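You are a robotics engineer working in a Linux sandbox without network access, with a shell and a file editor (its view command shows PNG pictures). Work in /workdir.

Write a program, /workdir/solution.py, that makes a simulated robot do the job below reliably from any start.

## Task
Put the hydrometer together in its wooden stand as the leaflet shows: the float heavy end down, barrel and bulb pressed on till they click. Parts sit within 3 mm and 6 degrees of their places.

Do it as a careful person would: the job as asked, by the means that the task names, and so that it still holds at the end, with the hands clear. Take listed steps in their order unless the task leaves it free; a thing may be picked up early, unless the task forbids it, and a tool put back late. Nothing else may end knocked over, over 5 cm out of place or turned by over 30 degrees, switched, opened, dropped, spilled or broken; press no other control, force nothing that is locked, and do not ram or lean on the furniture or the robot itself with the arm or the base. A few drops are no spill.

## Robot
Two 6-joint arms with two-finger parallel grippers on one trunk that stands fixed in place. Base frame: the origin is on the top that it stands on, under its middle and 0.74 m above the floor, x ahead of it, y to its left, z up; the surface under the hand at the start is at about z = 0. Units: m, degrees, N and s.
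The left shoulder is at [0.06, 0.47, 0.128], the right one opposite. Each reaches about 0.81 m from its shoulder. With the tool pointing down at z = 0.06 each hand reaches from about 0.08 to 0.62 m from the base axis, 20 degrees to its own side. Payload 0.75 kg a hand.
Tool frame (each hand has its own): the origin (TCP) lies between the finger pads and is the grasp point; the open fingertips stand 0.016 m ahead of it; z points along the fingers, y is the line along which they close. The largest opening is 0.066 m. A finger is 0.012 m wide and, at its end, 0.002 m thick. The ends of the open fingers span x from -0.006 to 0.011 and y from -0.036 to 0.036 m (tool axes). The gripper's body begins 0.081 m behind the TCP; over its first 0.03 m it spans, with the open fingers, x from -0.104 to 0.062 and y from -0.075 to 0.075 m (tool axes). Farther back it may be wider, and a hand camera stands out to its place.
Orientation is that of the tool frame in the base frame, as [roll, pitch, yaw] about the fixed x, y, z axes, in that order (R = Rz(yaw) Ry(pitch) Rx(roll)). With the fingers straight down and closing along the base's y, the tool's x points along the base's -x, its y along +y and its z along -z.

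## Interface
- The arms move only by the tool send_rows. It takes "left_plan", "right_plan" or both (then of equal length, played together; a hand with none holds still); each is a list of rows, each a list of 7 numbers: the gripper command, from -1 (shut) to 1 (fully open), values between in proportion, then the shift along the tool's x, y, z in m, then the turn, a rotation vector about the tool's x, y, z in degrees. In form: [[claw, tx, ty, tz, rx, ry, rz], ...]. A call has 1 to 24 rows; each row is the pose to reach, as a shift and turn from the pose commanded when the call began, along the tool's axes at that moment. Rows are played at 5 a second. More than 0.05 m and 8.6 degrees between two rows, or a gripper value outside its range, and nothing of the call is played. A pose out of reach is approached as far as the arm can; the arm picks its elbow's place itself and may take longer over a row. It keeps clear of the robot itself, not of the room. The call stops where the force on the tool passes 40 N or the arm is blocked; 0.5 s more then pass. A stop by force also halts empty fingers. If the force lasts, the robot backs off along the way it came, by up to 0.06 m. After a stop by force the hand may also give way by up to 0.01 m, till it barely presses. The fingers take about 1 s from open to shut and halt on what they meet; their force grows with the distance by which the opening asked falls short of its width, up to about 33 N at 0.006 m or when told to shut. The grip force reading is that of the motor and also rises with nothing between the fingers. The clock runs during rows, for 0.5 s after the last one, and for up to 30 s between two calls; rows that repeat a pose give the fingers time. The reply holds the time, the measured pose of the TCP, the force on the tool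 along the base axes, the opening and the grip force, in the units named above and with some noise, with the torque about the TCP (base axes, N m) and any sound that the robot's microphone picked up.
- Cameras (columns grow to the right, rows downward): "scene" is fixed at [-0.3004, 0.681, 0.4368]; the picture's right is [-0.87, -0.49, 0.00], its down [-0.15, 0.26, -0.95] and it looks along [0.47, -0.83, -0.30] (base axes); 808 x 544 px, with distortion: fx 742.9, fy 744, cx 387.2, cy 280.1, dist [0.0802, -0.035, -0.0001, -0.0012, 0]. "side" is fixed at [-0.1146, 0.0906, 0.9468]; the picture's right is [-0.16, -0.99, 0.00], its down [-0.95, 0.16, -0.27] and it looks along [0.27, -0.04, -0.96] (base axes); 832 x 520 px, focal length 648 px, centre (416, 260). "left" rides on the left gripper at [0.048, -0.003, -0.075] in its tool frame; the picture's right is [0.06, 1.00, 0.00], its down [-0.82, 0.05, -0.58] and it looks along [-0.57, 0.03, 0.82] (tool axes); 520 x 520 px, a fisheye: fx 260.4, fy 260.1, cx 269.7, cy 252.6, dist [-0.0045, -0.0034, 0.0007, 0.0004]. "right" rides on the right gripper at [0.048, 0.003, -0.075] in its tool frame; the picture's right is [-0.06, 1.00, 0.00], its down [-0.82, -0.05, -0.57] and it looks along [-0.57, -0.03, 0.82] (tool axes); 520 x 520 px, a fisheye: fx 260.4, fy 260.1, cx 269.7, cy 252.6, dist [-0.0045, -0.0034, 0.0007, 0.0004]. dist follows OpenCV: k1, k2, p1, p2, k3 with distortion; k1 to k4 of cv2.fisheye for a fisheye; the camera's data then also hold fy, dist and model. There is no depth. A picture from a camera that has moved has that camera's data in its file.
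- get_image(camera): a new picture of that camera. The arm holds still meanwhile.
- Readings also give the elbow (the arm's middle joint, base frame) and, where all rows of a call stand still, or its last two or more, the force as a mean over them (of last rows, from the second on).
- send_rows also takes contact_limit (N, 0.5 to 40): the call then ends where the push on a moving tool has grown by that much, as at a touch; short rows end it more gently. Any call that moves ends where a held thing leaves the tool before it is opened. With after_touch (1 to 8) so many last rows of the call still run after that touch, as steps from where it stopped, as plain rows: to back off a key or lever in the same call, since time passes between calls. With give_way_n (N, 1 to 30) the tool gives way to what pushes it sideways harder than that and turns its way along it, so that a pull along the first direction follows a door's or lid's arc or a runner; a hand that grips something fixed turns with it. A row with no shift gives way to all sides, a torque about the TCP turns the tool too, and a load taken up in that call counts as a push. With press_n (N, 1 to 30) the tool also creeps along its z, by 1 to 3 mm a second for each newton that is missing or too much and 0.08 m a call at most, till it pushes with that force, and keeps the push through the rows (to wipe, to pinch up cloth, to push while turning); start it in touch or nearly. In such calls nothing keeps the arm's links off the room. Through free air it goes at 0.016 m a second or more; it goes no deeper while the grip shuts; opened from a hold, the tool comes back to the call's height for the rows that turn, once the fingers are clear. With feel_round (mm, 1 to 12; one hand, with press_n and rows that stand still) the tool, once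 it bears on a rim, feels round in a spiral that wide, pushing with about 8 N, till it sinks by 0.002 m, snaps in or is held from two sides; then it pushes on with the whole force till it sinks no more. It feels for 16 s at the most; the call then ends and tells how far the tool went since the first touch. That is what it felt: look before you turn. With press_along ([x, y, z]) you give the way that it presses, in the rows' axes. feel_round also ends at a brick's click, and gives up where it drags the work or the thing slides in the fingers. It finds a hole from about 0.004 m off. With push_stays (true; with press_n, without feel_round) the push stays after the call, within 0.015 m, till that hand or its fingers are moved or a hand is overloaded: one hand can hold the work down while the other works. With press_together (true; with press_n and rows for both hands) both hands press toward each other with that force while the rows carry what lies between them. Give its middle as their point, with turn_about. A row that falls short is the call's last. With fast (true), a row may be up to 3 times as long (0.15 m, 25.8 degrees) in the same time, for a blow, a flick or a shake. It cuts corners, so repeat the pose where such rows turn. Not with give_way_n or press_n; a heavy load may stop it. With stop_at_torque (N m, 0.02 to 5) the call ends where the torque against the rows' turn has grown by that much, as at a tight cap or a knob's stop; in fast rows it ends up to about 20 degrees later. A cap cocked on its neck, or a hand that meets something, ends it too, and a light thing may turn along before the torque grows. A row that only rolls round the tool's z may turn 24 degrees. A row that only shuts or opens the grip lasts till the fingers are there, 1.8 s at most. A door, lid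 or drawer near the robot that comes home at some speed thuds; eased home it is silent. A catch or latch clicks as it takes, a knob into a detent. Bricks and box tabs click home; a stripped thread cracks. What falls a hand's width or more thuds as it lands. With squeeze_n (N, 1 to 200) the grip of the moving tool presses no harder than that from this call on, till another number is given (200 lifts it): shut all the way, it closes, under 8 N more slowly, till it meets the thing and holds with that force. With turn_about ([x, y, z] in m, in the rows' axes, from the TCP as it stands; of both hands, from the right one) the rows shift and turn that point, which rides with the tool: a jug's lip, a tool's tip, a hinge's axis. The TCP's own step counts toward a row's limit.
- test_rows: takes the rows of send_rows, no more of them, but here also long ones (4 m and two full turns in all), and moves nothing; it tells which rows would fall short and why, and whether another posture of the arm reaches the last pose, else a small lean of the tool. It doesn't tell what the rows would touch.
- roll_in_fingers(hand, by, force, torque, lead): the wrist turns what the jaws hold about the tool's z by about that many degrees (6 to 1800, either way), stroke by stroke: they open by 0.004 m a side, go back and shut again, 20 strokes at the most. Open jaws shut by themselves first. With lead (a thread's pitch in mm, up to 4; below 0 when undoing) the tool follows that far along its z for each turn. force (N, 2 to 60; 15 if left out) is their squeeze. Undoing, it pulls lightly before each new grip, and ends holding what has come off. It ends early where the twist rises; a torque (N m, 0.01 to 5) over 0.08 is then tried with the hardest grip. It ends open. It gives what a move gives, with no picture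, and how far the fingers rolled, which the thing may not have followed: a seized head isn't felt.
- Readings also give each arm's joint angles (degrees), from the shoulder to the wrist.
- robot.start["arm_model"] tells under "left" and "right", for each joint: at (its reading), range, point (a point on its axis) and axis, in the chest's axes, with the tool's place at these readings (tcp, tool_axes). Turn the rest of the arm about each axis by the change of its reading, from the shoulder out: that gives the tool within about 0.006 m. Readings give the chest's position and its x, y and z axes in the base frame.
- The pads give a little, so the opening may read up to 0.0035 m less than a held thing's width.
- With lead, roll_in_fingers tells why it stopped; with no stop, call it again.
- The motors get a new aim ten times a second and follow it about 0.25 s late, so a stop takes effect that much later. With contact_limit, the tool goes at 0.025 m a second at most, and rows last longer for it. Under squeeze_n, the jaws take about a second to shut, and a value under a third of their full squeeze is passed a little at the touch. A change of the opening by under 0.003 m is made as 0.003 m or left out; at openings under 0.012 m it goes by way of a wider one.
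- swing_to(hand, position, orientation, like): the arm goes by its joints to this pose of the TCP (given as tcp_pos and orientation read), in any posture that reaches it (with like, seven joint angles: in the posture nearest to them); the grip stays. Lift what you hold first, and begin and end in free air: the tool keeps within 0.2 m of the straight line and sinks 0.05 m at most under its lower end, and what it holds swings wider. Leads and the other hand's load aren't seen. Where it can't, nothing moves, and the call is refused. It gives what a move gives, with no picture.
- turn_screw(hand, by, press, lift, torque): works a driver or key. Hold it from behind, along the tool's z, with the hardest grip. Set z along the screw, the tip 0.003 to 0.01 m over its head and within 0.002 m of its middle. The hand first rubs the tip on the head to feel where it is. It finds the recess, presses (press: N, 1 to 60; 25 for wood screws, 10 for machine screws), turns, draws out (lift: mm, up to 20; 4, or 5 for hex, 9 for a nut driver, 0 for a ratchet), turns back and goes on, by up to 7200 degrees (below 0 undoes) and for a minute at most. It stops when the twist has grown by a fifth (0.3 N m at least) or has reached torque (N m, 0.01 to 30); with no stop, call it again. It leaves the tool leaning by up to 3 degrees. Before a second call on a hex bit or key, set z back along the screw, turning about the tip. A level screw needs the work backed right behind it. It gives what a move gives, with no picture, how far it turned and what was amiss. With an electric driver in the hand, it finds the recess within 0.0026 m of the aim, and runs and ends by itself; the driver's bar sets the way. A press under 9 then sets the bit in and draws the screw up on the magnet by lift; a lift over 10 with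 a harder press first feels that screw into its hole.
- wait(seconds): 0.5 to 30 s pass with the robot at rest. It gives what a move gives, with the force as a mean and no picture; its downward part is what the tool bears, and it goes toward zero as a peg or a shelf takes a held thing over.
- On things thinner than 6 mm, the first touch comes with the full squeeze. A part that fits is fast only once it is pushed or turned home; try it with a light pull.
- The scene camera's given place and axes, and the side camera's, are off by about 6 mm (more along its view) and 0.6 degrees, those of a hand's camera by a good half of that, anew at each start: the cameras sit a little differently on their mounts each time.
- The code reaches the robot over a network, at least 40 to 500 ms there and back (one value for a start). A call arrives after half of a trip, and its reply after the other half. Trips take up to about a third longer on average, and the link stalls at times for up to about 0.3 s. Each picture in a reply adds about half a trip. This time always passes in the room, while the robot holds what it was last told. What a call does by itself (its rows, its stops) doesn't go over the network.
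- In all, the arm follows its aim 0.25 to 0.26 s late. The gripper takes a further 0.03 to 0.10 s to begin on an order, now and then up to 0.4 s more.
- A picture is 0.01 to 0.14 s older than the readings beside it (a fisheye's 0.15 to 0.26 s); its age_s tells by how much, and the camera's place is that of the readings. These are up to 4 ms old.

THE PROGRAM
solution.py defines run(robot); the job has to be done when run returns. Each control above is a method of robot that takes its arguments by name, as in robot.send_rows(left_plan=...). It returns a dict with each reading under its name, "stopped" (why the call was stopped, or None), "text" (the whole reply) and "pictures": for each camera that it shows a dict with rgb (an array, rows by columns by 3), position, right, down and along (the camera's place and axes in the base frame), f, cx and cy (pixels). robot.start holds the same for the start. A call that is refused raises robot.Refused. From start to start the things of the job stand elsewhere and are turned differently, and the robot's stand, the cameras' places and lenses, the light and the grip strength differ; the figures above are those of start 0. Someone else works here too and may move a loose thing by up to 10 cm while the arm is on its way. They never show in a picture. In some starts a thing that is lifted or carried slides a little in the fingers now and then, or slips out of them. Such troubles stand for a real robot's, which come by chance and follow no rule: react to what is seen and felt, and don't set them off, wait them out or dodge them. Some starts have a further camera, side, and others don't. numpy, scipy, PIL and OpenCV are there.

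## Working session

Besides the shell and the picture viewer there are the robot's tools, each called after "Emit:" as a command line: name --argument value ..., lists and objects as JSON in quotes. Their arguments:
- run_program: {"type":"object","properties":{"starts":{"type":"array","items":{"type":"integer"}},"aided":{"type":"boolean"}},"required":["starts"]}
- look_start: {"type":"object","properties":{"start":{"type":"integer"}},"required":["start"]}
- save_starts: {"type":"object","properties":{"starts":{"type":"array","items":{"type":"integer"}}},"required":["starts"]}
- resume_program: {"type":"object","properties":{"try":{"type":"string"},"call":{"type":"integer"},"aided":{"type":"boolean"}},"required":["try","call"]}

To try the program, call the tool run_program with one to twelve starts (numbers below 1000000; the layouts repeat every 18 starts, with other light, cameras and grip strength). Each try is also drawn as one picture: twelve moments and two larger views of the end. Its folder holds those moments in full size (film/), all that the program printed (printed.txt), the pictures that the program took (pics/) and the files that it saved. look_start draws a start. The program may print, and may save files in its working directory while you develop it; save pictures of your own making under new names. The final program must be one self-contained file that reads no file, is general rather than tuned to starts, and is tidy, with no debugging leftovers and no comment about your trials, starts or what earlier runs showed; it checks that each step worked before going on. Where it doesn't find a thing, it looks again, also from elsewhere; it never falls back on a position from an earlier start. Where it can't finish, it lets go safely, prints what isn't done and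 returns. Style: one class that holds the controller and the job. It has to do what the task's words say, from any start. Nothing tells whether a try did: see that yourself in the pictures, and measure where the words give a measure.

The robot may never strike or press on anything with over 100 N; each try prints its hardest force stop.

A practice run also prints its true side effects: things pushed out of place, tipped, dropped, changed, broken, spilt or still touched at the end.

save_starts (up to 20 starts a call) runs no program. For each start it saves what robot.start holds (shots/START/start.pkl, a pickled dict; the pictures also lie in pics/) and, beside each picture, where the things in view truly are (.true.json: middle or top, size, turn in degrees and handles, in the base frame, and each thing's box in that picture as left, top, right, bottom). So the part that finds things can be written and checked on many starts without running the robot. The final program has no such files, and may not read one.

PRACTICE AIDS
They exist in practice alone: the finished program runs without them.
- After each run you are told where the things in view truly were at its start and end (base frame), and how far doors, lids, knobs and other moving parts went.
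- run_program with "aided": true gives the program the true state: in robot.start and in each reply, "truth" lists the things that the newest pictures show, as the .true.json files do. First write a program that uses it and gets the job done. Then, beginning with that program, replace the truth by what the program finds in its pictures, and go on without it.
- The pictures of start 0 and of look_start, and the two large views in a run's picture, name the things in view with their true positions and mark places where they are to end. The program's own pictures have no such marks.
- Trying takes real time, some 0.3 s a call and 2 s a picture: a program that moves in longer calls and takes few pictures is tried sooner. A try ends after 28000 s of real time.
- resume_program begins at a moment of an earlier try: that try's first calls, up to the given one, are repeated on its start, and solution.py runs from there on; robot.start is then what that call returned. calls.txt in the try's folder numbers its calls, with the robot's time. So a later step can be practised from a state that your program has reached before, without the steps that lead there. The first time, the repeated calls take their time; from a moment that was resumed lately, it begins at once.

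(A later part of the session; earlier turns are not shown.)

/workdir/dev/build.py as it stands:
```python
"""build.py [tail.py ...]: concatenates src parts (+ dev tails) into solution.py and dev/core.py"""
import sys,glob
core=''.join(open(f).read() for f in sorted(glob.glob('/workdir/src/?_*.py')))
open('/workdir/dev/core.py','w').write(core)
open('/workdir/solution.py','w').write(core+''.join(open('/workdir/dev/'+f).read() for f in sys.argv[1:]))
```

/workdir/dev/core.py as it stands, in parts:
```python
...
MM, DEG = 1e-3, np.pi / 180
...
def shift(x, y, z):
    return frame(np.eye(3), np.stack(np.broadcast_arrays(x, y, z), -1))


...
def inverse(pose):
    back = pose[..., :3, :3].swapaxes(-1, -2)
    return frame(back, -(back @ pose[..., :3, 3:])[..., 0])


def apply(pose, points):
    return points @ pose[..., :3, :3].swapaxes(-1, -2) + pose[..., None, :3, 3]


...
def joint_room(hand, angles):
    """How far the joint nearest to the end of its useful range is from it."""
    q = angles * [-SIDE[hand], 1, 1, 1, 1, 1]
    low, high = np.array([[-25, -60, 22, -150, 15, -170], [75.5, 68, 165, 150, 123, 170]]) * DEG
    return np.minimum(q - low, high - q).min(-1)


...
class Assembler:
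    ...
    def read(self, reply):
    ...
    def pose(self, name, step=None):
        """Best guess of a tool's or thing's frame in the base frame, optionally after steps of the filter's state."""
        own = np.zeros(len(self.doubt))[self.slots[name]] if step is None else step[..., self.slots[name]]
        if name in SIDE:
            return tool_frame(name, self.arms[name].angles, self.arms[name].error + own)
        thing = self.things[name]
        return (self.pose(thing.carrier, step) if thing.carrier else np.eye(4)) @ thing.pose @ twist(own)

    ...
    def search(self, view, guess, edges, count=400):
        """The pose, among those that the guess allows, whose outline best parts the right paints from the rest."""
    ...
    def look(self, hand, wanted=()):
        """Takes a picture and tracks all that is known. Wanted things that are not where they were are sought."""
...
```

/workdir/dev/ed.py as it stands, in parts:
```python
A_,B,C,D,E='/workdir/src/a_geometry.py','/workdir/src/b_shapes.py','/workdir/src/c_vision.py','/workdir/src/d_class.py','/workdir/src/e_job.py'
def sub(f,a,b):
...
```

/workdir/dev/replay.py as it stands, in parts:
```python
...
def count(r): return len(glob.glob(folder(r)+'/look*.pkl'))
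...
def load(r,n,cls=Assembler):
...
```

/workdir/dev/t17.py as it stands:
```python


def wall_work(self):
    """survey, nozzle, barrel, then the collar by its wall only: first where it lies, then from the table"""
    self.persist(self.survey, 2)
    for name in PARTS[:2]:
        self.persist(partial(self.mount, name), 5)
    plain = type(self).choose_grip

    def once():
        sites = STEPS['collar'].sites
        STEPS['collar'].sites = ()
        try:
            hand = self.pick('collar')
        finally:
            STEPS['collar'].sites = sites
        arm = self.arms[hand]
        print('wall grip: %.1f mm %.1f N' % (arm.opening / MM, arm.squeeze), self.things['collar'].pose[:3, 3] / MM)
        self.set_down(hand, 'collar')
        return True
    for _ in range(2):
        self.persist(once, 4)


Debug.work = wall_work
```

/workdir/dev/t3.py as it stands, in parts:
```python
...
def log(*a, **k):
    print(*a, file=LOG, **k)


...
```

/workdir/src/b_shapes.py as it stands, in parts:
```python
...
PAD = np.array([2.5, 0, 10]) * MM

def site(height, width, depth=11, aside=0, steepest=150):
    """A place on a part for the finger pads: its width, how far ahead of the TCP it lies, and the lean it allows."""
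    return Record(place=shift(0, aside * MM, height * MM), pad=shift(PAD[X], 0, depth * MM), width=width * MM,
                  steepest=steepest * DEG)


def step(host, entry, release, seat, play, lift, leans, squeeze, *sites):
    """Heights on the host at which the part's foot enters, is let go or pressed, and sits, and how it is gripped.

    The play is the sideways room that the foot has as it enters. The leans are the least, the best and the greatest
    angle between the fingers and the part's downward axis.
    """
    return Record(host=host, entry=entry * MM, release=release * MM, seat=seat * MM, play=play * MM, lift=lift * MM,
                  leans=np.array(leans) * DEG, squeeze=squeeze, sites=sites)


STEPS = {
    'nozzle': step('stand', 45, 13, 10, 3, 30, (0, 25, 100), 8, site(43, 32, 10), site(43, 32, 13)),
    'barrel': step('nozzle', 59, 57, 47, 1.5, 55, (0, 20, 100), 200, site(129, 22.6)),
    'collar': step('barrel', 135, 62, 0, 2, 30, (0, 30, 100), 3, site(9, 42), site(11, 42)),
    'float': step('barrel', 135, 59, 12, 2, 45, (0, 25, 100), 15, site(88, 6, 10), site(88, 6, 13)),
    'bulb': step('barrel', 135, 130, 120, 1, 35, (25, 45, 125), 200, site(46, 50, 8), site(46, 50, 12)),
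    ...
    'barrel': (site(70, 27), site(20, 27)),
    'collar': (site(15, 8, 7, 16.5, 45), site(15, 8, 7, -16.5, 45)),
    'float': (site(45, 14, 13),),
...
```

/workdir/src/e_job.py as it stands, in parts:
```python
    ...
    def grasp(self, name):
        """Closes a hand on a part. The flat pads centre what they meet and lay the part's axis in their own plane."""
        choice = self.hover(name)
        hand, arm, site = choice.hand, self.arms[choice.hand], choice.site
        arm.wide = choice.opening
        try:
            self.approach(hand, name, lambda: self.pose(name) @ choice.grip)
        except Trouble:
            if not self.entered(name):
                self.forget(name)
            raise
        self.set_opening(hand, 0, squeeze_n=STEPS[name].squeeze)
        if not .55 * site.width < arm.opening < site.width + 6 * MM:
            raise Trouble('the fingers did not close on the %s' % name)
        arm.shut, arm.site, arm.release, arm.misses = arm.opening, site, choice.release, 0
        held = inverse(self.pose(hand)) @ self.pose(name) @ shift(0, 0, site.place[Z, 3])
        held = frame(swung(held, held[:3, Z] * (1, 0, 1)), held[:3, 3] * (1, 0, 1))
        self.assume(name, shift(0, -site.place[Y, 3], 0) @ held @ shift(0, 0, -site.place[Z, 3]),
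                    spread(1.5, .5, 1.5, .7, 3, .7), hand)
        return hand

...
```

Emit:
run_program --starts '[506,524,542,560,578,596,614,632,650,668]' --aided true

```text
start 506: the program ran to its end; ended at 386 s after 195 calls; force stops 0; side effects: none; picture: runs/069_start506/film.png
truly, at the start (base frame, m): rubber nozzle middle [0.217, 0.019, 0.03], turned 17.0 degrees; yellow collar middle [0.115, 0.038, 0.015], turned -49.0 degrees; striped float middle [0.119, 0.158, 0.056], turned 122.0 degrees; clear barrel middle [0.037, -0.259, 0.076], turned 101.0 degrees; red rubber bulb middle [0.273, 0.152, 0.023], turned 13.0 degrees; long drying rack middle [0.075, 0.231, 0.02], turned 122.0 degrees; drying rack middle [0.028, -0.215, 0.025], turned 101.0 degrees
truly, at the end (base frame, m): rubber nozzle middle [0.119, -0.02, 0.04], turned -152.0 degrees; yellow collar middle [0.293, -0.323, 0.007], turned -25.0 degrees; striped float middle [0.119, 0.158, 0.056], turned 122.0 degrees; clear barrel middle [0.119, -0.02, 0.125], turned 10.0 degrees; red rubber bulb middle [0.273, 0.152, 0.023], turned 13.0 degrees; drying rack middle [0.028, -0.215, 0.025], turned 101.0 degrees; long drying rack middle [0.075, 0.231, 0.02], turned 122.0 degrees
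Trouble: the left arm was held up
wall grip: 9.0 mm 3.3 N [ 11.9 -17.   18. ]
wall grip: 7.0 mm 19.6 N [  2.6 -17.1  21. ]

start 524: the program ran to its end; ended at 335 s after 182 calls; force stops 0; side effects: none; picture: runs/069_start524/film.png
truly, at the start (base frame, m): rubber nozzle middle [0.217, 0.019, 0.03], turned 17.0 degrees; yellow collar middle [0.115, 0.038, 0.015], turned -49.0 degrees; striped float middle [0.119, 0.158, 0.056], turned 122.0 degrees; clear barrel middle [0.037, -0.259, 0.076], turned 101.0 degrees; red rubber bulb middle [0.273, 0.152, 0.023], turned 13.0 degrees; long drying rack middle [0.075, 0.231, 0.02], turned 122.0 degrees; drying rack middle [0.028, -0.215, 0.025], turned 101.0 degrees
truly, at the end (base frame, m): rubber nozzle middle [0.12, -0.02, 0.04], turned 16.0 degrees; yellow collar middle [0.332, 0.028, 0.007], turned -163.0 degrees; striped float middle [0.119, 0.158, 0.056], turned 122.0 degrees; clear barrel middle [0.119, -0.02, 0.125], turned 21.0 degrees; red rubber bulb middle [0.273, 0.152, 0.023], turned 13.0 degrees; long drying rack middle [0.075, 0.231, 0.02], turned 122.0 degrees; drying rack middle [0.028, -0.215, 0.025], turned 101.0 degrees
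Trouble: the left arm was held up
wall grip: 8.3 mm 4.8 N [  9.2 -17.   21.4]
wall grip: 7.5 mm 19.7 N [  1.3 -17.3  18.4]

start 542: the program ran to its end; ended at 287 s after 172 calls; force stops 0; side effects: none; picture: runs/069_start542/film.png
truly, at the start (base frame, m): rubber nozzle middle [0.217, 0.019, 0.03], turned 17.0 degrees; yellow collar middle [0.115, 0.038, 0.015], turned -49.0 degrees; striped float middle [0.119, 0.158, 0.056], turned 122.0 degrees; clear barrel middle [0.037, -0.259, 0.076], turned 101.0 degrees; red rubber bulb middle [0.273, 0.152, 0.023], turned 13.0 degrees; long drying rack middle [0.075, 0.231, 0.02], turned 122.0 degrees; drying rack middle [0.028, -0.215, 0.025], turned 101.0 degrees
truly, at the end (base frame, m): rubber nozzle middle [0.12, -0.019, 0.04], turned 25.0 degrees; yellow collar middle [0.313, -0.081, 0.007], turned -170.0 degrees; striped float middle [0.119, 0.158, 0.056], turned 122.0 degrees; clear barrel middle [0.12, -0.019, 0.125], turned 10.0 degrees; red rubber bulb middle [0.273, 0.152, 0.023], turned 13.0 degrees; drying rack middle [0.028, -0.215, 0.025], turned 101.0 degrees; long drying rack middle [0.075, 0.231, 0.02], turned 122.0 degrees
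wall grip: 10.4 mm 4.1 N [ -5.2 -16.   19.4]
wall grip: 7.0 mm 17.7 N [  2.  -17.1  20.1]

start 560: the program ran to its end; ended at 285 s after 164 calls; force stops 0; side effects: none; picture: runs/069_start560/film.png
truly, at the start (base frame, m): rubber nozzle middle [0.217, 0.019, 0.03], turned 17.0 degrees; yellow collar middle [0.115, 0.038, 0.015], turned -49.0 degrees; striped float middle [0.119, 0.158, 0.056], turned 122.0 degrees; clear barrel middle [0.037, -0.259, 0.076], turned 101.0 degrees; red rubber bulb middle [0.273, 0.152, 0.023], turned 13.0 degrees; long drying rack middle [0.075, 0.231, 0.02], turned 122.0 degrees; drying rack middle [0.028, -0.215, 0.025], turned 101.0 degrees
truly, at the end (base frame, m): rubber nozzle middle [0.12, -0.02, 0.04], turned 26.0 degrees; yellow collar middle [0.279, 0.304, 0.007], turned -149.0 degrees; striped float middle [0.119, 0.158, 0.056], turned 122.0 degrees; clear barrel middle [0.12, -0.019, 0.125], turned 15.0 degrees; red rubber bulb middle [0.273, 0.152, 0.023], turned 13.0 degrees; long drying rack middle [0.075, 0.231, 0.02], turned 122.0 degrees
wall grip: 9.9 mm 2.1 N [ -5.  -16.   19.3]
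wall grip: 7.1 mm 22.4 N [  1.6 -16.6  19.4]

start 578: the program ran to its end; ended at 412 s after 213 calls; force stops 0; side effects: none; picture: runs/069_start578/film.png
truly, at the start (base frame, m): rubber nozzle middle [0.217, 0.019, 0.03], turned 17.0 degrees; yellow collar middle [0.115, 0.038, 0.015], turned -49.0 degrees; striped float middle [0.119, 0.158, 0.056], turned 122.0 degrees; clear barrel middle [0.037, -0.259, 0.076], turned 101.0 degrees; red rubber bulb middle [0.273, 0.152, 0.023], turned 13.0 degrees; long drying rack middle [0.075, 0.231, 0.02], turned 122.0 degrees; drying rack middle [0.028, -0.215, 0.025], turned 101.0 degrees
truly, at the end (base frame, m): rubber nozzle middle [0.12, -0.019, 0.04], turned 17.0 degrees; yellow collar middle [0.316, -0.188, 0.007], turned -4.0 degrees; striped float middle [0.119, 0.158, 0.056], turned 122.0 degrees; clear barrel middle [0.119, -0.019, 0.125], turned 18.0 degrees; red rubber bulb middle [0.273, 0.152, 0.023], turned 13.0 degrees; drying rack middle [0.028, -0.215, 0.025], turned 101.0 degrees; long drying rack middle [0.075, 0.231, 0.02], turned 122.0 degrees
Trouble: the fingers did not close on the collar
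Trouble: the fingers did not close on the collar
Trouble: the fingers did not close on the collar
wall grip: 10.7 mm 2.3 N [ -6.5 -15.5  19.5]
wall grip: 8.2 mm 3.8 N [  1.9 -17.7  20.1]

start 596: the program ran to its end; ended at 397 s after 215 calls; force stops 0; side effects: none; picture: runs/069_start596/film.png
truly, at the start (base frame, m): rubber nozzle middle [0.217, 0.019, 0.03], turned 17.0 degrees; yellow collar middle [0.115, 0.038, 0.015], turned -49.0 degrees; striped float middle [0.119, 0.158, 0.056], turned 122.0 degrees; clear barrel middle [0.037, -0.259, 0.076], turned 101.0 degrees; red rubber bulb middle [0.273, 0.152, 0.023], turned 13.0 degrees; drying rack middle [0.028, -0.215, 0.025], turned 101.0 degrees; long drying rack middle [0.075, 0.231, 0.02], turned 122.0 degrees
truly, at the end (base frame, m): rubber nozzle middle [0.12, -0.02, 0.04], turned 18.0 degrees; yellow collar middle [0.255, -0.232, 0.007], turned 171.0 degrees; striped float middle [0.119, 0.158, 0.056], turned 122.0 degrees; clear barrel middle [0.119, -0.02, 0.125], turned 10.0 degrees; red rubber bulb middle [0.273, 0.152, 0.023], turned 13.0 degrees; drying rack middle [0.028, -0.215, 0.025], turned 101.0 degrees; long drying rack middle [0.075, 0.231, 0.02], turned 122.0 degrees
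Trouble: the collar has slipped out
Trouble: the collar has slipped out
wall grip: 8.5 mm 15.2 N [ 12.5 -16.2  19.8]
wall grip: 7.4 mm 17.6 N [  2.6 -16.6  17.7]

start 614: the program ran to its end; ended at 369 s after 209 calls; force stops 0; side effects: none; picture: runs/069_start614/film.png
truly, at the start (base frame, m): rubber nozzle middle [0.217, 0.019, 0.03], turned 17.0 degrees; yellow collar middle [0.115, 0.038, 0.015], turned -49.0 degrees; striped float middle [0.119, 0.158, 0.056], turned 122.0 degrees; clear barrel middle [0.037, -0.259, 0.076], turned 101.0 degrees; red rubber bulb middle [0.273, 0.152, 0.023], turned 13.0 degrees; long drying rack middle [0.075, 0.231, 0.02], turned 122.0 degrees; drying rack middle [0.028, -0.215, 0.025], turned 101.0 degrees
truly, at the end (base frame, m): rubber nozzle middle [0.12, -0.019, 0.04], turned 26.0 degrees; yellow collar middle [0.258, 0.005, 0.007], turned -30.0 degrees; striped float middle [0.119, 0.158, 0.056], turned 122.0 degrees; clear barrel middle [0.12, -0.019, 0.125], turned 19.0 degrees; red rubber bulb middle [0.273, 0.152, 0.023], turned 13.0 degrees; long drying rack middle [0.075, 0.231, 0.02], turned 122.0 degrees; drying rack middle [0.028, -0.215, 0.025], turned 101.0 degrees
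Trouble: the fingers did not close on the collar
Trouble: the fingers did not close on the collar
Trouble: the collar has moved
Trouble: the fingers did not close on the collar
wall grip: 8.7 mm 3.5 N [ -8.2 -16.1  20.6]

start 632: the program ran to its end; ended at 322 s after 168 calls; force stops 0; side effects: none; picture: runs/069_start632/film.png
truly, at the start (base frame, m): rubber nozzle middle [0.217, 0.019, 0.03], turned 17.0 degrees; yellow collar middle [0.115, 0.038, 0.015], turned -49.0 degrees; striped float middle [0.119, 0.158, 0.056], turned 122.0 degrees; clear barrel middle [0.037, -0.259, 0.076], turned 101.0 degrees; red rubber bulb middle [0.273, 0.152, 0.023], turned 13.0 degrees; long drying rack middle [0.075, 0.231, 0.02], turned 122.0 degrees; drying rack middle [0.028, -0.215, 0.025], turned 101.0 degrees
truly, at the end (base frame, m): rubber nozzle middle [0.119, -0.019, 0.04], turned 28.0 degrees; yellow collar middle [0.313, -0.176, 0.007], turned -109.0 degrees; striped float middle [0.119, 0.158, 0.056], turned 122.0 degrees; clear barrel middle [0.119, -0.019, 0.125], turned 11.0 degrees; red rubber bulb middle [0.273, 0.152, 0.023], turned 13.0 degrees; drying rack middle [0.028, -0.215, 0.025], turned 101.0 degrees; long drying rack middle [0.075, 0.231, 0.02], turned 122.0 degrees
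wall grip: 10.6 mm 11.2 N [ -6.7 -15.5  19.3]
wall grip: 7.1 mm 13.9 N [  2.3 -17.5  21.3]

start 650: the program ran to its end; ended at 360 s after 212 calls; force stops 0; side effects: none; picture: runs/069_start650/film.png
truly, at the start (base frame, m): rubber nozzle middle [0.217, 0.019, 0.03], turned 17.0 degrees; yellow collar middle [0.115, 0.038, 0.015], turned -49.0 degrees; striped float middle [0.119, 0.158, 0.056], turned 122.0 degrees; clear barrel middle [0.037, -0.259, 0.076], turned 101.0 degrees; red rubber bulb middle [0.273, 0.152, 0.023], turned 13.0 degrees; long drying rack middle [0.075, 0.231, 0.02], turned 122.0 degrees; drying rack middle [0.028, -0.215, 0.025], turned 101.0 degrees
truly, at the end (base frame, m): rubber nozzle middle [0.119, -0.02, 0.04], turned 26.0 degrees; yellow collar middle [0.316, 0.004, 0.007], turned -48.0 degrees; striped float middle [0.119, 0.158, 0.056], turned 122.0 degrees; clear barrel middle [0.119, -0.02, 0.125], turned 18.0 degrees; red rubber bulb middle [0.273, 0.152, 0.023], turned 13.0 degrees; long drying rack middle [0.075, 0.231, 0.02], turned 122.0 degrees; drying rack middle [0.028, -0.215, 0.025], turned 101.0 degrees
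Trouble: the fingers did not close on the collar
Trouble: the left arm was held up
Trouble: the left arm was held up
Trouble: the collar has slipped out
wall grip: 10.4 mm 12.8 N [ 11.6 -15.7  17.5]

start 668: the program ran to its end; ended at 357 s after 186 calls; force stops 0; side effects: none; picture: runs/069_start668/film.png
truly, at the start (base frame, m): rubber nozzle middle [0.217, 0.019, 0.03], turned 17.0 degrees; yellow collar middle [0.115, 0.038, 0.015], turned -49.0 degrees; striped float middle [0.119, 0.158, 0.056], turned 122.0 degrees; clear barrel middle [0.037, -0.259, 0.076], turned 101.0 degrees; red rubber bulb middle [0.273, 0.152, 0.023], turned 13.0 degrees; long drying rack middle [0.075, 0.231, 0.02], turned 122.0 degrees; drying rack middle [0.028, -0.215, 0.025], turned 101.0 degrees
truly, at the end (base frame, m): rubber nozzle middle [0.12, -0.02, 0.04], turned 27.0 degrees; yellow collar middle [0.254, -0.235, 0.007], turned 155.0 degrees; striped float middle [0.119, 0.158, 0.056], turned 122.0 degrees; clear barrel middle [0.119, -0.02, 0.125], turned 20.0 degrees; red rubber bulb middle [0.273, 0.152, 0.023], turned 13.0 degrees; drying rack middle [0.028, -0.215, 0.025], turned 101.0 degrees; long drying rack middle [0.075, 0.231, 0.02], turned 122.0 degrees
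Trouble: the left arm was held up
wall grip: 8.2 mm 12.1 N [  9.5 -15.7  21.3]
wall grip: 7.0 mm 18.7 N [  2.5 -17.2  20.8]
```

```bash
cd /workdir/dev && cat > wg.py <<'EOF'
from replay import *
import re
for d in sorted(glob.glob('/workdir/runs/0%s_*'%sys.argv[1])):
    r='%s:%s'%(sys.argv[1],d.split('start')[1]); L=open(d+'/log.txt').read().split('\n')
    for i,l in enumerate(L):
        if re.search(r'grip collar .*site 1\d/-?1[678]',l) and l.startswith('  grip') and ' L' in L[i+1] and ' L' in L[i+3]:
            n=int(L[i+3].split()[0][1:]); A,p=load(r,n); h=p['hand']; v=A.look(h)
            T=inverse(A.pose('collar'))@A.pose(h)
            f=np.array([T[0,2],T[1,2],0]); f/=np.linalg.norm(f); c=np.array([-f[1],f[0],0]); B=np.array([f,c,[0,0,1]])
            tip=apply(T,np.array([[8.3,0,16.4]])*MM)[0]
            print(r,n,h[0],' '.join(l.split()[7:11]),'low corner',B@tip/MM,'F',A.arms[h].force,'room %.1f'%(joint_room(h,A.arms[h].angles)/DEG),'tilt %.0f'%np.degrees(np.arccos(A.pose('collar')[2,2])),'|',L[i+4].strip()[:60] if 'L' not in L[i+4][:4] else 'ok')
EOF
python wg.py 69; python wg.py 67
```

```text
69:506 29 l lean 40 az -170 low corner [  9.4 -15.7  12.1] F [ 3.5 -1.9  8.6] room 9.7 tilt 0 | !! call 132 t 262.0 stopped in row 4 (left hand): the held t
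69:506 33 l lean 40 az -143 low corner [ 2.1 17.5  3.7] F [-4.2  6.   0.9] room 11.7 tilt 21 | ok
69:506 39 r lean 0 az -69 low corner [  6.6 -15.3   5.2] F [-1.1 -1.9  2.5] room 10.5 tilt 0 | ok
69:524 27 l lean 40 az -169 low corner [  9.4 -15.8  12.3] F [ 3.3 -0.8  7.8] room 9.8 tilt 1 | !! call 123 t 220.6 stopped in row 4 (left hand): the held t
69:524 32 l lean 33 az -140 low corner [-5.5 13.2  3.5] F [-2.2  5.9  1.4] room 10.7 tilt 26 | ok
69:524 38 l lean 0 az -102 low corner [17.1  0.7  5.6] F [ 1.1 -2.7  2. ] room 16.2 tilt 0 | ok
69:542 27 l lean 40 az -175 low corner [ 11.3 -16.6  11.1] F [ 0.7 -1.7  3.3] room 9.1 tilt 0 | ok
69:542 33 r lean 0 az -127 low corner [18.3 -3.7  4.1] F [-3.8 -8.3 -0.5] room 10.9 tilt 1 | ok
69:560 27 l lean 40 az -170 low corner [  9.6 -16.7  12. ] F [ 0.9 -1.6  2.6] room 9.5 tilt 0 | ok
69:560 33 l lean 0 az -147 low corner [  7.7 -16.7   3.7] F [-1.9  3.5  0.6] room 8.4 tilt 0 | ok
69:578 27 l lean 40 az -173 low corner [  9.3 -15.8  12.1] F [ 5.3 -4.5  9.3] room 9.7 tilt 1 | TROUBLE the fingers did not close on the collar c122
69:578 30 l lean 40 az -172 low corner [  8.5 -16.   12.3] F [4.2 0.9 9.3] room 9.7 tilt 1 | TROUBLE the fingers did not close on the collar c136
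69:578 34 l lean 40 az -174 low corner [  7.4 -15.6  12.8] F [ 6.3 -3.4 11.5] room 9.7 tilt 1 | TROUBLE the fingers did not close on the collar c153
69:578 38 l lean 40 az -170 low corner [  9.9 -16.1  12. ] F [1.1 0.1 4.9] room 8.8 tilt 1 | ok
69:578 44 r lean 0 az -98 low corner [ 7.5 16.6  3.8] F [-4.2 -8.4  0.1] room 14.3 tilt 2 | ok
69:596 27 l lean 40 az -172 low corner [ 10.7 -16.6  11.4] F [ 1.3 -2.5  4.2] room 9.3 tilt 0 | TROUBLE the collar has slipped out c128
69:596 31 l lean 40 az -175 low corner [ 10.1 -16.   12. ] F [1.7 0.1 6.5] room 8.8 tilt 1 | TROUBLE the collar has slipped out c148
69:596 35 l lean 42 az -144 low corner [-2.2 13.3  3.7] F [-2.9  5.2  0.8] room 12.9 tilt 24 | ok
69:596 41 r lean 0 az -159 low corner [11.1 15.1  4.1] F [2.3 1.6 2.1] room 12.7 tilt 0 | ok
69:614 27 l lean 40 az -170 low corner [  8.  -15.5  12.6] F [ 5.6 -3.2 11.1] room 9.8 tilt 1 | TROUBLE the fingers did not close on the collar c126
69:614 31 l lean 40 az -175 low corner [  7.9 -15.7  12.7] F [ 6.5 -1.2 12.6] room 9.6 tilt 1 | TROUBLE the fingers did not close on the collar c143
69:614 35 r lean 40 az -173 low corner [ 14.2 -17.1  11.6] F [ 3.3  7.9 -0.5] room 4.9 tilt 1 | TROUBLE the collar has moved c160
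69:614 39 l lean 40 az -175 low corner [  9.1 -16.3  12.1] F [ 4.9 -3.7  9. ] room 8.8 tilt 1 | TROUBLE the fingers did not close on the collar c181
69:614 42 l lean 40 az -171 low corner [  8.5 -15.6  12.7] F [ 5.8 -4.8 11.1] room 9.2 tilt 1 | ok
69:632 27 l lean 40 az -172 low corner [  9.2 -15.9  12.1] F [2.5 0.8 8.6] room 9.5 tilt 0 | ok
69:632 33 r lean 0 az -94 low corner [18.7 -0.1  4.1] F [-3.1 -4.7 -0.3] room 12.3 tilt 1 | ok
69:650 27 l lean 40 az -171 low corner [  8.4 -15.8  12.8] F [ 4.2 -0.8 11.9] room 9.7 tilt 0 | TROUBLE the fingers did not close on the collar c121
69:650 31 l lean 40 az -174 low corner [ 10.2 -16.   12. ] F [ 2.5 -2.7  4.9] room 9.1 tilt 1 | !! call 138 t 226.1 stopped in row 4 (left hand): the held t
69:650 35 l lean 40 az -173 low corner [  9.7 -16.6  12. ] F [2.2 1.1 8.5] room 8.7 tilt 1 | !! call 160 t 267.8 stopped in row 4 (left hand): the held t
69:650 39 l lean 40 az -173 low corner [  8.9 -15.8  12.2] F [1.8 0.3 8.2] room 8.2 tilt 1 | TROUBLE the collar has slipped out c181
69:650 43 l lean 40 az -146 low corner [ 2.6 14.6  2.8] F [-3.   4.5  0.2] room 7.0 tilt 20 | ok
69:668 27 l lean 40 az -173 low corner [  9.1 -15.6  12.4] F [ 4.8 -3.3  8.8] room 9.6 tilt 1 | !! call 122 t 231.3 stopped in row 4 (left hand): the held t
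69:668 32 l lean 33 az -140 low corner [-5.9 13.   3.2] F [-3.4  6.2  1.5] room 10.3 tilt 24 | ok
69:668 38 r lean 0 az -157 low corner [-3.8 16.6  6.2] F [0.7 0.3 3.5] room 12.9 tilt 0 | ok
67:308 36 l lean 40 az -175 low corner [  6.8 -17.   13.4] F [ 3.4 -2.5  6.9] room 9.8 tilt 1 | TROUBLE the fingers did not close on the collar c158
67:308 39 l lean 40 az -170 low corner [  6.3 -17.2  13.4] F [ 4.3 -0.5 10.4] room 10.2 tilt 1 | ok
67:380 27 l lean 40 az -175 low corner [  5.7 -16.8  14. ] F [ 4.5 -2.  11.6] room 10.0 tilt 1 | ok
67:398 27 l lean 40 az -170 low corner [  4.8 -16.4  13.6] F [ 6.6 -0.8 13.8] room 10.3 tilt 0 | ok
67:452 27 l lean 40 az -177 low corner [  6.6 -17.2  13. ] F [ 3.7 -1.6  8.5] room 9.9 tilt 0 | TROUBLE the fingers did not close on the collar c123
67:452 33 r lean 40 az 170 low corner [  3.7 -19.3  15. ] F [ 7.7  6.  10.8] room 8.3 tilt 1 | TROUBLE the fingers did not close on the collar c150
67:452 37 r lean 40 az -179 low corner [ 17.2 -19.7  15. ] F [-0.5 -2.6  6.5] room 5.1 tilt 0 | TROUBLE the collar has moved c171
67:452 41 r lean 40 az 171 low corner [  3.6 -18.7  14.6] F [7.8 5.5 9.4] room 7.4 tilt 1 | ok
67:470 27 l lean 40 az -174 low corner [  5.4 -16.9  14.1] F [ 5.2  1.4 14.3] room 10.1 tilt 0 | ok
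67:488 27 l lean 40 az -174 low corner [ 13.2 -18.4  10.4] F [-1.6  0.9  1.2] room 9.0 tilt 1 | !! call 124 t 230.6 stopped in row 4 (left hand): the held t
67:488 31 l lean 40 az -141 low corner [-1.  17.5  4.7] F [-3.5  6.3  1. ] room 13.2 tilt 22 | ok
```

```bash
cd /workdir && sed -i "s/'collar': (site(15, 8, 7, 16.5, 45), site(15, 8, 7, -16.5, 45)),/'collar': (site(16.5, 8, 9, 17, 45), site(16.5, 8, 9, -17, 45)),/" src/b_shapes.py && grep -n "site(16.5" src/*.py && python dev/build.py t3.py t17.py
```

```text
src/b_shapes.py:181:    'collar': (site(16.5, 8, 9, 17, 45), site(16.5, 8, 9, -17, 45)),
```

Emit:
run_program --starts '[506,524,578,596,614,650,668,452]' --aided true

```text
start 506: the program ran to its end; ended at 315 s after 172 calls; force stops 0; side effects: none; picture: runs/070_start506/film.png
truly, at the start (base frame, m): rubber nozzle middle [0.217, 0.019, 0.03], turned 17.0 degrees; yellow collar middle [0.115, 0.038, 0.015], turned -49.0 degrees; striped float middle [0.119, 0.158, 0.056], turned 122.0 degrees; clear barrel middle [0.037, -0.259, 0.076], turned 101.0 degrees; red rubber bulb middle [0.273, 0.152, 0.023], turned 13.0 degrees; long drying rack middle [0.075, 0.231, 0.02], turned 122.0 degrees; drying rack middle [0.028, -0.215, 0.025], turned 101.0 degrees
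truly, at the end (base frame, m): rubber nozzle middle [0.12, -0.019, 0.04], turned 27.0 degrees; yellow collar middle [0.311, -0.172, 0.007], turned 97.0 degrees; striped float middle [0.119, 0.158, 0.056], turned 122.0 degrees; clear barrel middle [0.119, -0.019, 0.125], turned 10.0 degrees; red rubber bulb middle [0.273, 0.152, 0.023], turned 13.0 degrees; drying rack middle [0.028, -0.215, 0.025], turned 101.0 degrees; long drying rack middle [0.075, 0.231, 0.02], turned 122.0 degrees
wall grip: 9.0 mm 3.5 N [ -5.3 -16.5  20.5]
wall grip: 7.0 mm 19.5 N [  3.8 -17.   21.5]

start 524: the program ran to its end; ended at 280 s after 159 calls; force stops 0; side effects: none; picture: runs/070_start524/film.png
truly, at the start (base frame, m): rubber nozzle middle [0.217, 0.019, 0.03], turned 17.0 degrees; yellow collar middle [0.115, 0.038, 0.015], turned -49.0 degrees; striped float middle [0.119, 0.158, 0.056], turned 122.0 degrees; clear barrel middle [0.037, -0.259, 0.076], turned 101.0 degrees; red rubber bulb middle [0.273, 0.152, 0.023], turned 13.0 degrees; long drying rack middle [0.075, 0.231, 0.02], turned 122.0 degrees; drying rack middle [0.028, -0.215, 0.025], turned 101.0 degrees
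truly, at the end (base frame, m): rubber nozzle middle [0.12, -0.019, 0.04], turned 26.0 degrees; yellow collar middle [0.288, 0.276, 0.007], turned 116.0 degrees; striped float middle [0.119, 0.158, 0.056], turned 122.0 degrees; clear barrel middle [0.12, -0.019, 0.125], turned 13.0 degrees; red rubber bulb middle [0.273, 0.152, 0.023], turned 13.0 degrees; long drying rack middle [0.075, 0.231, 0.02], turned 122.0 degrees
wall grip: 8.7 mm 2.0 N [ -5.9 -16.8  20.6]
wall grip: 6.9 mm 24.0 N [  2.3 -17.1  22.5]

start 578: the program ran to its end; ended at 337 s after 169 calls; force stops 0; side effects: none; picture: runs/070_start578/film.png
truly, at the start (base frame, m): rubber nozzle middle [0.217, 0.019, 0.03], turned 17.0 degrees; yellow collar middle [0.115, 0.038, 0.015], turned -49.0 degrees; striped float middle [0.119, 0.158, 0.056], turned 122.0 degrees; clear barrel middle [0.037, -0.259, 0.076], turned 101.0 degrees; red rubber bulb middle [0.273, 0.152, 0.023], turned 13.0 degrees; long drying rack middle [0.075, 0.231, 0.02], turned 122.0 degrees; drying rack middle [0.028, -0.215, 0.025], turned 101.0 degrees
truly, at the end (base frame, m): rubber nozzle middle [0.12, -0.02, 0.04], turned 15.0 degrees; yellow collar middle [0.322, -0.117, 0.007], turned 175.0 degrees; striped float middle [0.119, 0.158, 0.056], turned 122.0 degrees; clear barrel middle [0.12, -0.02, 0.125], turned 20.0 degrees; red rubber bulb middle [0.273, 0.152, 0.023], turned 13.0 degrees; drying rack middle [0.028, -0.215, 0.025], turned 101.0 degrees; long drying rack middle [0.075, 0.231, 0.02], turned 122.0 degrees
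wall grip: 9.7 mm 5.1 N [ -5.9 -16.4  19.7]
wall grip: 7.1 mm 17.7 N [  3.1 -17.5  22.8]

start 596: the program ran to its end; ended at 337 s after 185 calls; force stops 0; side effects: none; picture: runs/070_start596/film.png
truly, at the start (base frame, m): rubber nozzle middle [0.217, 0.019, 0.03], turned 17.0 degrees; yellow collar middle [0.115, 0.038, 0.015], turned -49.0 degrees; striped float middle [0.119, 0.158, 0.056], turned 122.0 degrees; clear barrel middle [0.037, -0.259, 0.076], turned 101.0 degrees; red rubber bulb middle [0.273, 0.152, 0.023], turned 13.0 degrees; drying rack middle [0.028, -0.215, 0.025], turned 101.0 degrees; long drying rack middle [0.075, 0.231, 0.02], turned 122.0 degrees
truly, at the end (base frame, m): rubber nozzle middle [0.12, -0.019, 0.04], turned -97.0 degrees; yellow collar middle [0.251, 0.306, 0.007], turned 0.0 degrees; striped float middle [0.119, 0.158, 0.056], turned 122.0 degrees; clear barrel middle [0.12, -0.019, 0.125], turned 11.0 degrees; red rubber bulb middle [0.273, 0.15, 0.023], turned -16.0 degrees; long drying rack middle [0.075, 0.231, 0.02], turned 122.0 degrees
wall grip: 8.7 mm 2.0 N [ -7.1 -17.   20.3]
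wall grip: 6.9 mm 16.0 N [  3.1 -17.   23.3]

start 614: the program ran to its end; ended at 327 s after 187 calls; force stops 0; side effects: none; picture: runs/070_start614/film.png
truly, at the start (base frame, m): rubber nozzle middle [0.217, 0.019, 0.03], turned 17.0 degrees; yellow collar middle [0.115, 0.038, 0.015], turned -49.0 degrees; striped float middle [0.119, 0.158, 0.056], turned 122.0 degrees; clear barrel middle [0.037, -0.259, 0.076], turned 101.0 degrees; red rubber bulb middle [0.273, 0.152, 0.023], turned 13.0 degrees; long drying rack middle [0.075, 0.231, 0.02], turned 122.0 degrees; drying rack middle [0.028, -0.215, 0.025], turned 101.0 degrees
truly, at the end (base frame, m): rubber nozzle middle [0.12, -0.019, 0.04], turned 26.0 degrees; yellow collar middle [0.325, -0.263, 0.007], turned -140.0 degrees; striped float middle [0.119, 0.158, 0.056], turned 122.0 degrees; clear barrel middle [0.12, -0.019, 0.125], turned 8.0 degrees; red rubber bulb middle [0.273, 0.152, 0.023], turned 13.0 degrees; drying rack middle [0.028, -0.215, 0.025], turned 101.0 degrees; long drying rack middle [0.075, 0.231, 0.02], turned 122.0 degrees
wall grip: 9.2 mm 2.2 N [ -6.6 -16.5  20.4]
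Trouble: the left arm was held up
wall grip: 7.6 mm 3.3 N [  3.1 -17.1  21.1]
wall grip: 7.0 mm 10.3 N [  4.8 -17.1  22.6]

start 650: the program ran to its end; ended at 265 s after 156 calls; force stops 0; side effects: none; picture: runs/070_start650/film.png
truly, at the start (base frame, m): rubber nozzle middle [0.217, 0.019, 0.03], turned 17.0 degrees; yellow collar middle [0.115, 0.038, 0.015], turned -49.0 degrees; striped float middle [0.119, 0.158, 0.056], turned 122.0 degrees; clear barrel middle [0.037, -0.259, 0.076], turned 101.0 degrees; red rubber bulb middle [0.273, 0.152, 0.023], turned 13.0 degrees; long drying rack middle [0.075, 0.231, 0.02], turned 122.0 degrees; drying rack middle [0.028, -0.215, 0.025], turned 101.0 degrees
truly, at the end (base frame, m): rubber nozzle middle [0.12, -0.02, 0.04], turned 27.0 degrees; yellow collar middle [0.222, 0.275, 0.007], turned 146.0 degrees; striped float middle [0.119, 0.158, 0.056], turned 122.0 degrees; clear barrel middle [0.12, -0.02, 0.125], turned 10.0 degrees; red rubber bulb middle [0.273, 0.152, 0.023], turned 13.0 degrees; long drying rack middle [0.075, 0.231, 0.02], turned 122.0 degrees
wall grip: 9.3 mm 4.6 N [ -4.9 -16.4  19.9]
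wall grip: 7.0 mm 16.8 N [  2.3 -17.3  24.3]

start 668: the program ran to its end; ended at 359 s after 173 calls; force stops 0; side effects: none; picture: runs/070_start668/film.png
truly, at the start (base frame, m): rubber nozzle middle [0.217, 0.019, 0.03], turned 17.0 degrees; yellow collar middle [0.115, 0.038, 0.015], turned -49.0 degrees; striped float middle [0.119, 0.158, 0.056], turned 122.0 degrees; clear barrel middle [0.037, -0.259, 0.076], turned 101.0 degrees; red rubber bulb middle [0.273, 0.152, 0.023], turned 13.0 degrees; long drying rack middle [0.075, 0.231, 0.02], turned 122.0 degrees; drying rack middle [0.028, -0.215, 0.025], turned 101.0 degrees
truly, at the end (base frame, m): rubber nozzle middle [0.12, -0.019, 0.04], turned 113.0 degrees; yellow collar middle [0.307, 0.336, 0.007], turned 96.0 degrees; striped float middle [0.119, 0.158, 0.056], turned 122.0 degrees; clear barrel middle [0.12, -0.019, 0.125], turned 11.0 degrees; red rubber bulb middle [0.273, 0.152, 0.023], turned 13.0 degrees; long drying rack middle [0.075, 0.231, 0.02], turned 122.0 degrees
wall grip: 9.1 mm 3.2 N [ -5.8 -16.6  19.9]
wall grip: 7.0 mm 16.8 N [  2.5 -17.1  21.2]

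start 452: the program ran to its end; ended at 281 s after 161 calls; force stops 0; side effects: none; picture: runs/070_start452/film.png
truly, at the start (base frame, m): rubber nozzle middle [0.217, 0.019, 0.03], turned 17.0 degrees; yellow collar middle [0.115, 0.038, 0.015], turned -49.0 degrees; striped float middle [0.119, 0.158, 0.056], turned 122.0 degrees; clear barrel middle [0.037, -0.259, 0.076], turned 101.0 degrees; red rubber bulb middle [0.273, 0.152, 0.023], turned 13.0 degrees; long drying rack middle [0.075, 0.231, 0.02], turned 122.0 degrees; drying rack middle [0.028, -0.215, 0.025], turned 101.0 degrees
truly, at the end (base frame, m): rubber nozzle middle [0.12, -0.019, 0.04], turned 27.0 degrees; yellow collar middle [0.252, 0.308, 0.007], turned -134.0 degrees; striped float middle [0.119, 0.158, 0.056], turned 122.0 degrees; clear barrel middle [0.12, -0.019, 0.125], turned 11.0 degrees; red rubber bulb middle [0.273, 0.152, 0.023], turned 13.0 degrees; long drying rack middle [0.075, 0.231, 0.02], turned 122.0 degrees
wall grip: 6.4 mm 16.5 N [ -3.1 -20.4  13.5]
wall grip: 6.8 mm 13.8 N [  3.9 -16.4  20.3]
```

```bash
cd /workdir/dev && python wg.py 70; grep -n -B6 -A6 TROUBLE ../runs/070_start614/log.txt | cut -c1-170; grep -n -E "thud|set_down" ../runs/070_start596/log.txt; sed -n 12,26p ../runs/070_start596/log.txt | cut -c1-150
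```

```text
70:452 27 l lean 40 az -173 low corner [  9.9 -18.4  12.1] F [0.1 1.  0. ] room 9.5 tilt 1 | ok
70:452 33 l lean 0 az -146 low corner [-11.1 -15.1   8.7] F [ 0.1 -1.3  3.4] room 11.6 tilt 0 | ok
70:506 27 l lean 40 az -171 low corner [ 10.3 -17.8  13.1] F [0.1 0.3 1.9] room 9.5 tilt 1 | ok
70:506 33 r lean 0 az -98 low corner [13.6 13.1  8.9] F [0.6 1.  1.7] room 14.3 tilt 1 | ok
70:524 27 l lean 40 az -175 low corner [  8.8 -17.2  14.8] F [ 2.2 -0.6  3. ] room 9.5 tilt 0 | ok
70:524 33 l lean 0 az -176 low corner [ 10.6 -15.    9.1] F [ 1.  -2.7  2.9] room 7.0 tilt 1 | ok
70:578 27 l lean 40 az -172 low corner [  8.5 -17.4  14.4] F [ 1.  -1.6  2.3] room 9.7 tilt 0 | ok
70:578 33 r lean 0 az -122 low corner [10.  15.   6.9] F [-2.1 -7.4  0.5] room 10.8 tilt 1 | ok
70:596 33 l lean 40 az -174 low corner [  9.7 -17.3  14.4] F [ 1.3 -0.5  2.5] room 9.4 tilt 0 | ok
70:596 39 l lean 0 az -142 low corner [ 0.9 17.1  8.2] F [0.2 0.2 1.5] room 17.4 tilt 0 | ok
70:614 28 l lean 40 az -176 low corner [  9.2 -16.9  14.8] F [ 1.2 -1.8  2.9] room 9.3 tilt 0 | ok
70:614 33 l lean 0 az -159 low corner [16.   9.6  7.6] F [ 0.5 -2.1  1.3] room 7.5 tilt 1 | ok
70:614 39 r lean 0 az -139 low corner [ 8.7 15.8 10.1] F [0.5 2.4 1. ] room 14.9 tilt 1 | ok
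70:650 27 l lean 40 az -172 low corner [  8.9 -16.6  14.2] F [ 1.4 -2.3  2.1] room 9.5 tilt 0 | ok
70:650 33 l lean 0 az -156 low corner [ -3.9 -17.5   9.3] F [ 0.6 -1.   2.6] room 14.0 tilt 0 | ok
70:668 29 l lean 40 az -175 low corner [  9.  -17.1  14.4] F [ 0.6 -0.5  2.3] room 9.2 tilt 0 | ok
70:668 35 l lean 0 az -120 low corner [  7.2 -16.7   7.9] F [ 1.1 -2.4  1.7] room 12.9 tilt 1 | ok
65-  L27 c119 l sta+ lr+ noz+0.92/1 col+0.83/0
66-  L28 c122 l sta+ lr+ col+0.87/0
67-  L29 c126 l lr+ sr+ col+0.71/4 err [0.6 0.5 0.2] tilt 3.3/8.0 htilt 0.1/0.0
68-> set_down left collar c126 t214
69-  grip collar () right c3.0 site 11/0 lean 30 az 135 open 62 at [250.  30.   0.]
70-  !! call 128 t 219.7 stopped in row 5 (left hand): the held thing left the tool; the commanded pose is now the measured one []
71:  TROUBLE the left arm was held up c128
72-> recover  c128 t220
73-> pick collar c131 t225
74-  > find collar c131 t225
75-    L30 c135 l sta+ noz+0.93/0 bar+0.82/0 col+0.87/0 bul+0.95/0
76-  grip collar () NONE [211.4  46.8  -0.3]
77-  grip collar () left c0.9 site 16/17 lean 0 az -159 open 28 at [211.4  46.8  -0.3]
72:> set_down left collar c145 t258
102:> set_down left collar c172 t317
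> pick nozzle c27 t75
  grip nozzle () right c0.5 site 43/0 lean 25 az 152 open 52 at [212.9  12.5   1.3]
  L9 c33 r sta+ lr+ noz-0.54/1 col+0.93/0 flo+0.95/0 bul+0.94/0
  > find nozzle c33 t94
    L10 c36 r sta+ lr+ noz+0.97/0 col+0.91/0 bul+0.96/0
  grip nozzle () right c3.1 site 43/0 lean 40 az 53 open 42 at [322.2 123.9   2.4]
  L11 c39 r noz+0.93/0 col+0.94/1 bul+0.88/1
  L12 c41 r noz+0.92/0 bul+0.89/1
  L13 c44 r noz+0.89/0 bul+0.88/1
  L14 c49 r noz+0.89/4 bul+0.83/6 err [-1.9 -4.8  3. ] tilt 81.9/84.0
> insert right nozzle c49 t121
  > enter right nozzle c49 t121
    L15 c52 r sta+ lr+ noz+0.89/0 col+1.00/0 bul+0.75/3 err [-3.2 -6.   0.8] tilt 0.9/2.0
    L16 c54 r sta+ lr+ noz+0.89/0 bul+0.84/2 err [-4.  -5.6  0.6] tilt 0.3/2.0
    L17 c61 r sta+ lr+ noz+0.85/0 bul+0.89/1 err [-3.7 -6.3  1.1] tilt 0.1/2.0
```

```bash
cd /workdir && python - <<'EOF'
import re
p='src/b_shapes.py'; s=open(p).read()
old=s[s.index("def site("):s.index("def step(")]
new='''def site(height, width, depth=11, aside=0, steepest=150, squeeze=None):
    """A place on a part for the finger pads: its width, how far ahead of the TCP it lies, and the lean it allows.

    A squeeze given here replaces the part's usual one.
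    """
    return Record(place=shift(0, aside * MM, height * MM), pad=shift(PAD[X], 0, depth * MM), width=width * MM,
                  steepest=steepest * DEG, squeeze=squeeze)


'''
s=s.replace(old,new).replace("(site(16.5, 8, 9, 17, 45), site(16.5, 8, 9, -17, 45))","(site(16.5, 8, 9, 17, 45, 12), site(16.5, 8, 9, -17, 45, 12))")
open(p,'w').write(s)
p='src/e_job.py'; s=open(p).read()
assert s.count("squeeze_n=STEPS[name].squeeze)")==1
open(p,'w').write(s.replace("squeeze_n=STEPS[name].squeeze)","squeeze_n=site.squeeze or STEPS[name].squeeze)"))
EOF
diff -r src backups/src_run062; python dev/build.py t3.py t17.py
```

```text
diff -r src/b_shapes.py backups/src_run062/b_shapes.py
155,159c155,156
< def site(height, width, depth=11, aside=0, steepest=150, squeeze=None):
<     """A place on a part for the finger pads: its width, how far ahead of the TCP it lies, and the lean it allows.
< 
<     A squeeze given here replaces the part's usual one.
<     """
---
> def site(height, width, depth=11, aside=0, steepest=150):
>     """A place on a part for the finger pads: its width, how far ahead of the TCP it lies, and the lean it allows."""
161c158
<                   steepest=steepest * DEG, squeeze=squeeze)
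---
>                   steepest=steepest * DEG)
184c181
<     'collar': (site(16.5, 8, 9, 17, 45, 12), site(16.5, 8, 9, -17, 45, 12)),
---
>     'collar': (site(12, 8, 12, 17.6, 45), site(12, 8, 12, -17.6, 45)),
diff -r src/e_job.py backups/src_run062/e_job.py
173c173
<         self.set_opening(hand, 0, squeeze_n=site.squeeze or STEPS[name].squeeze)
---
>         self.set_opening(hand, 0, squeeze_n=STEPS[name].squeeze)
```

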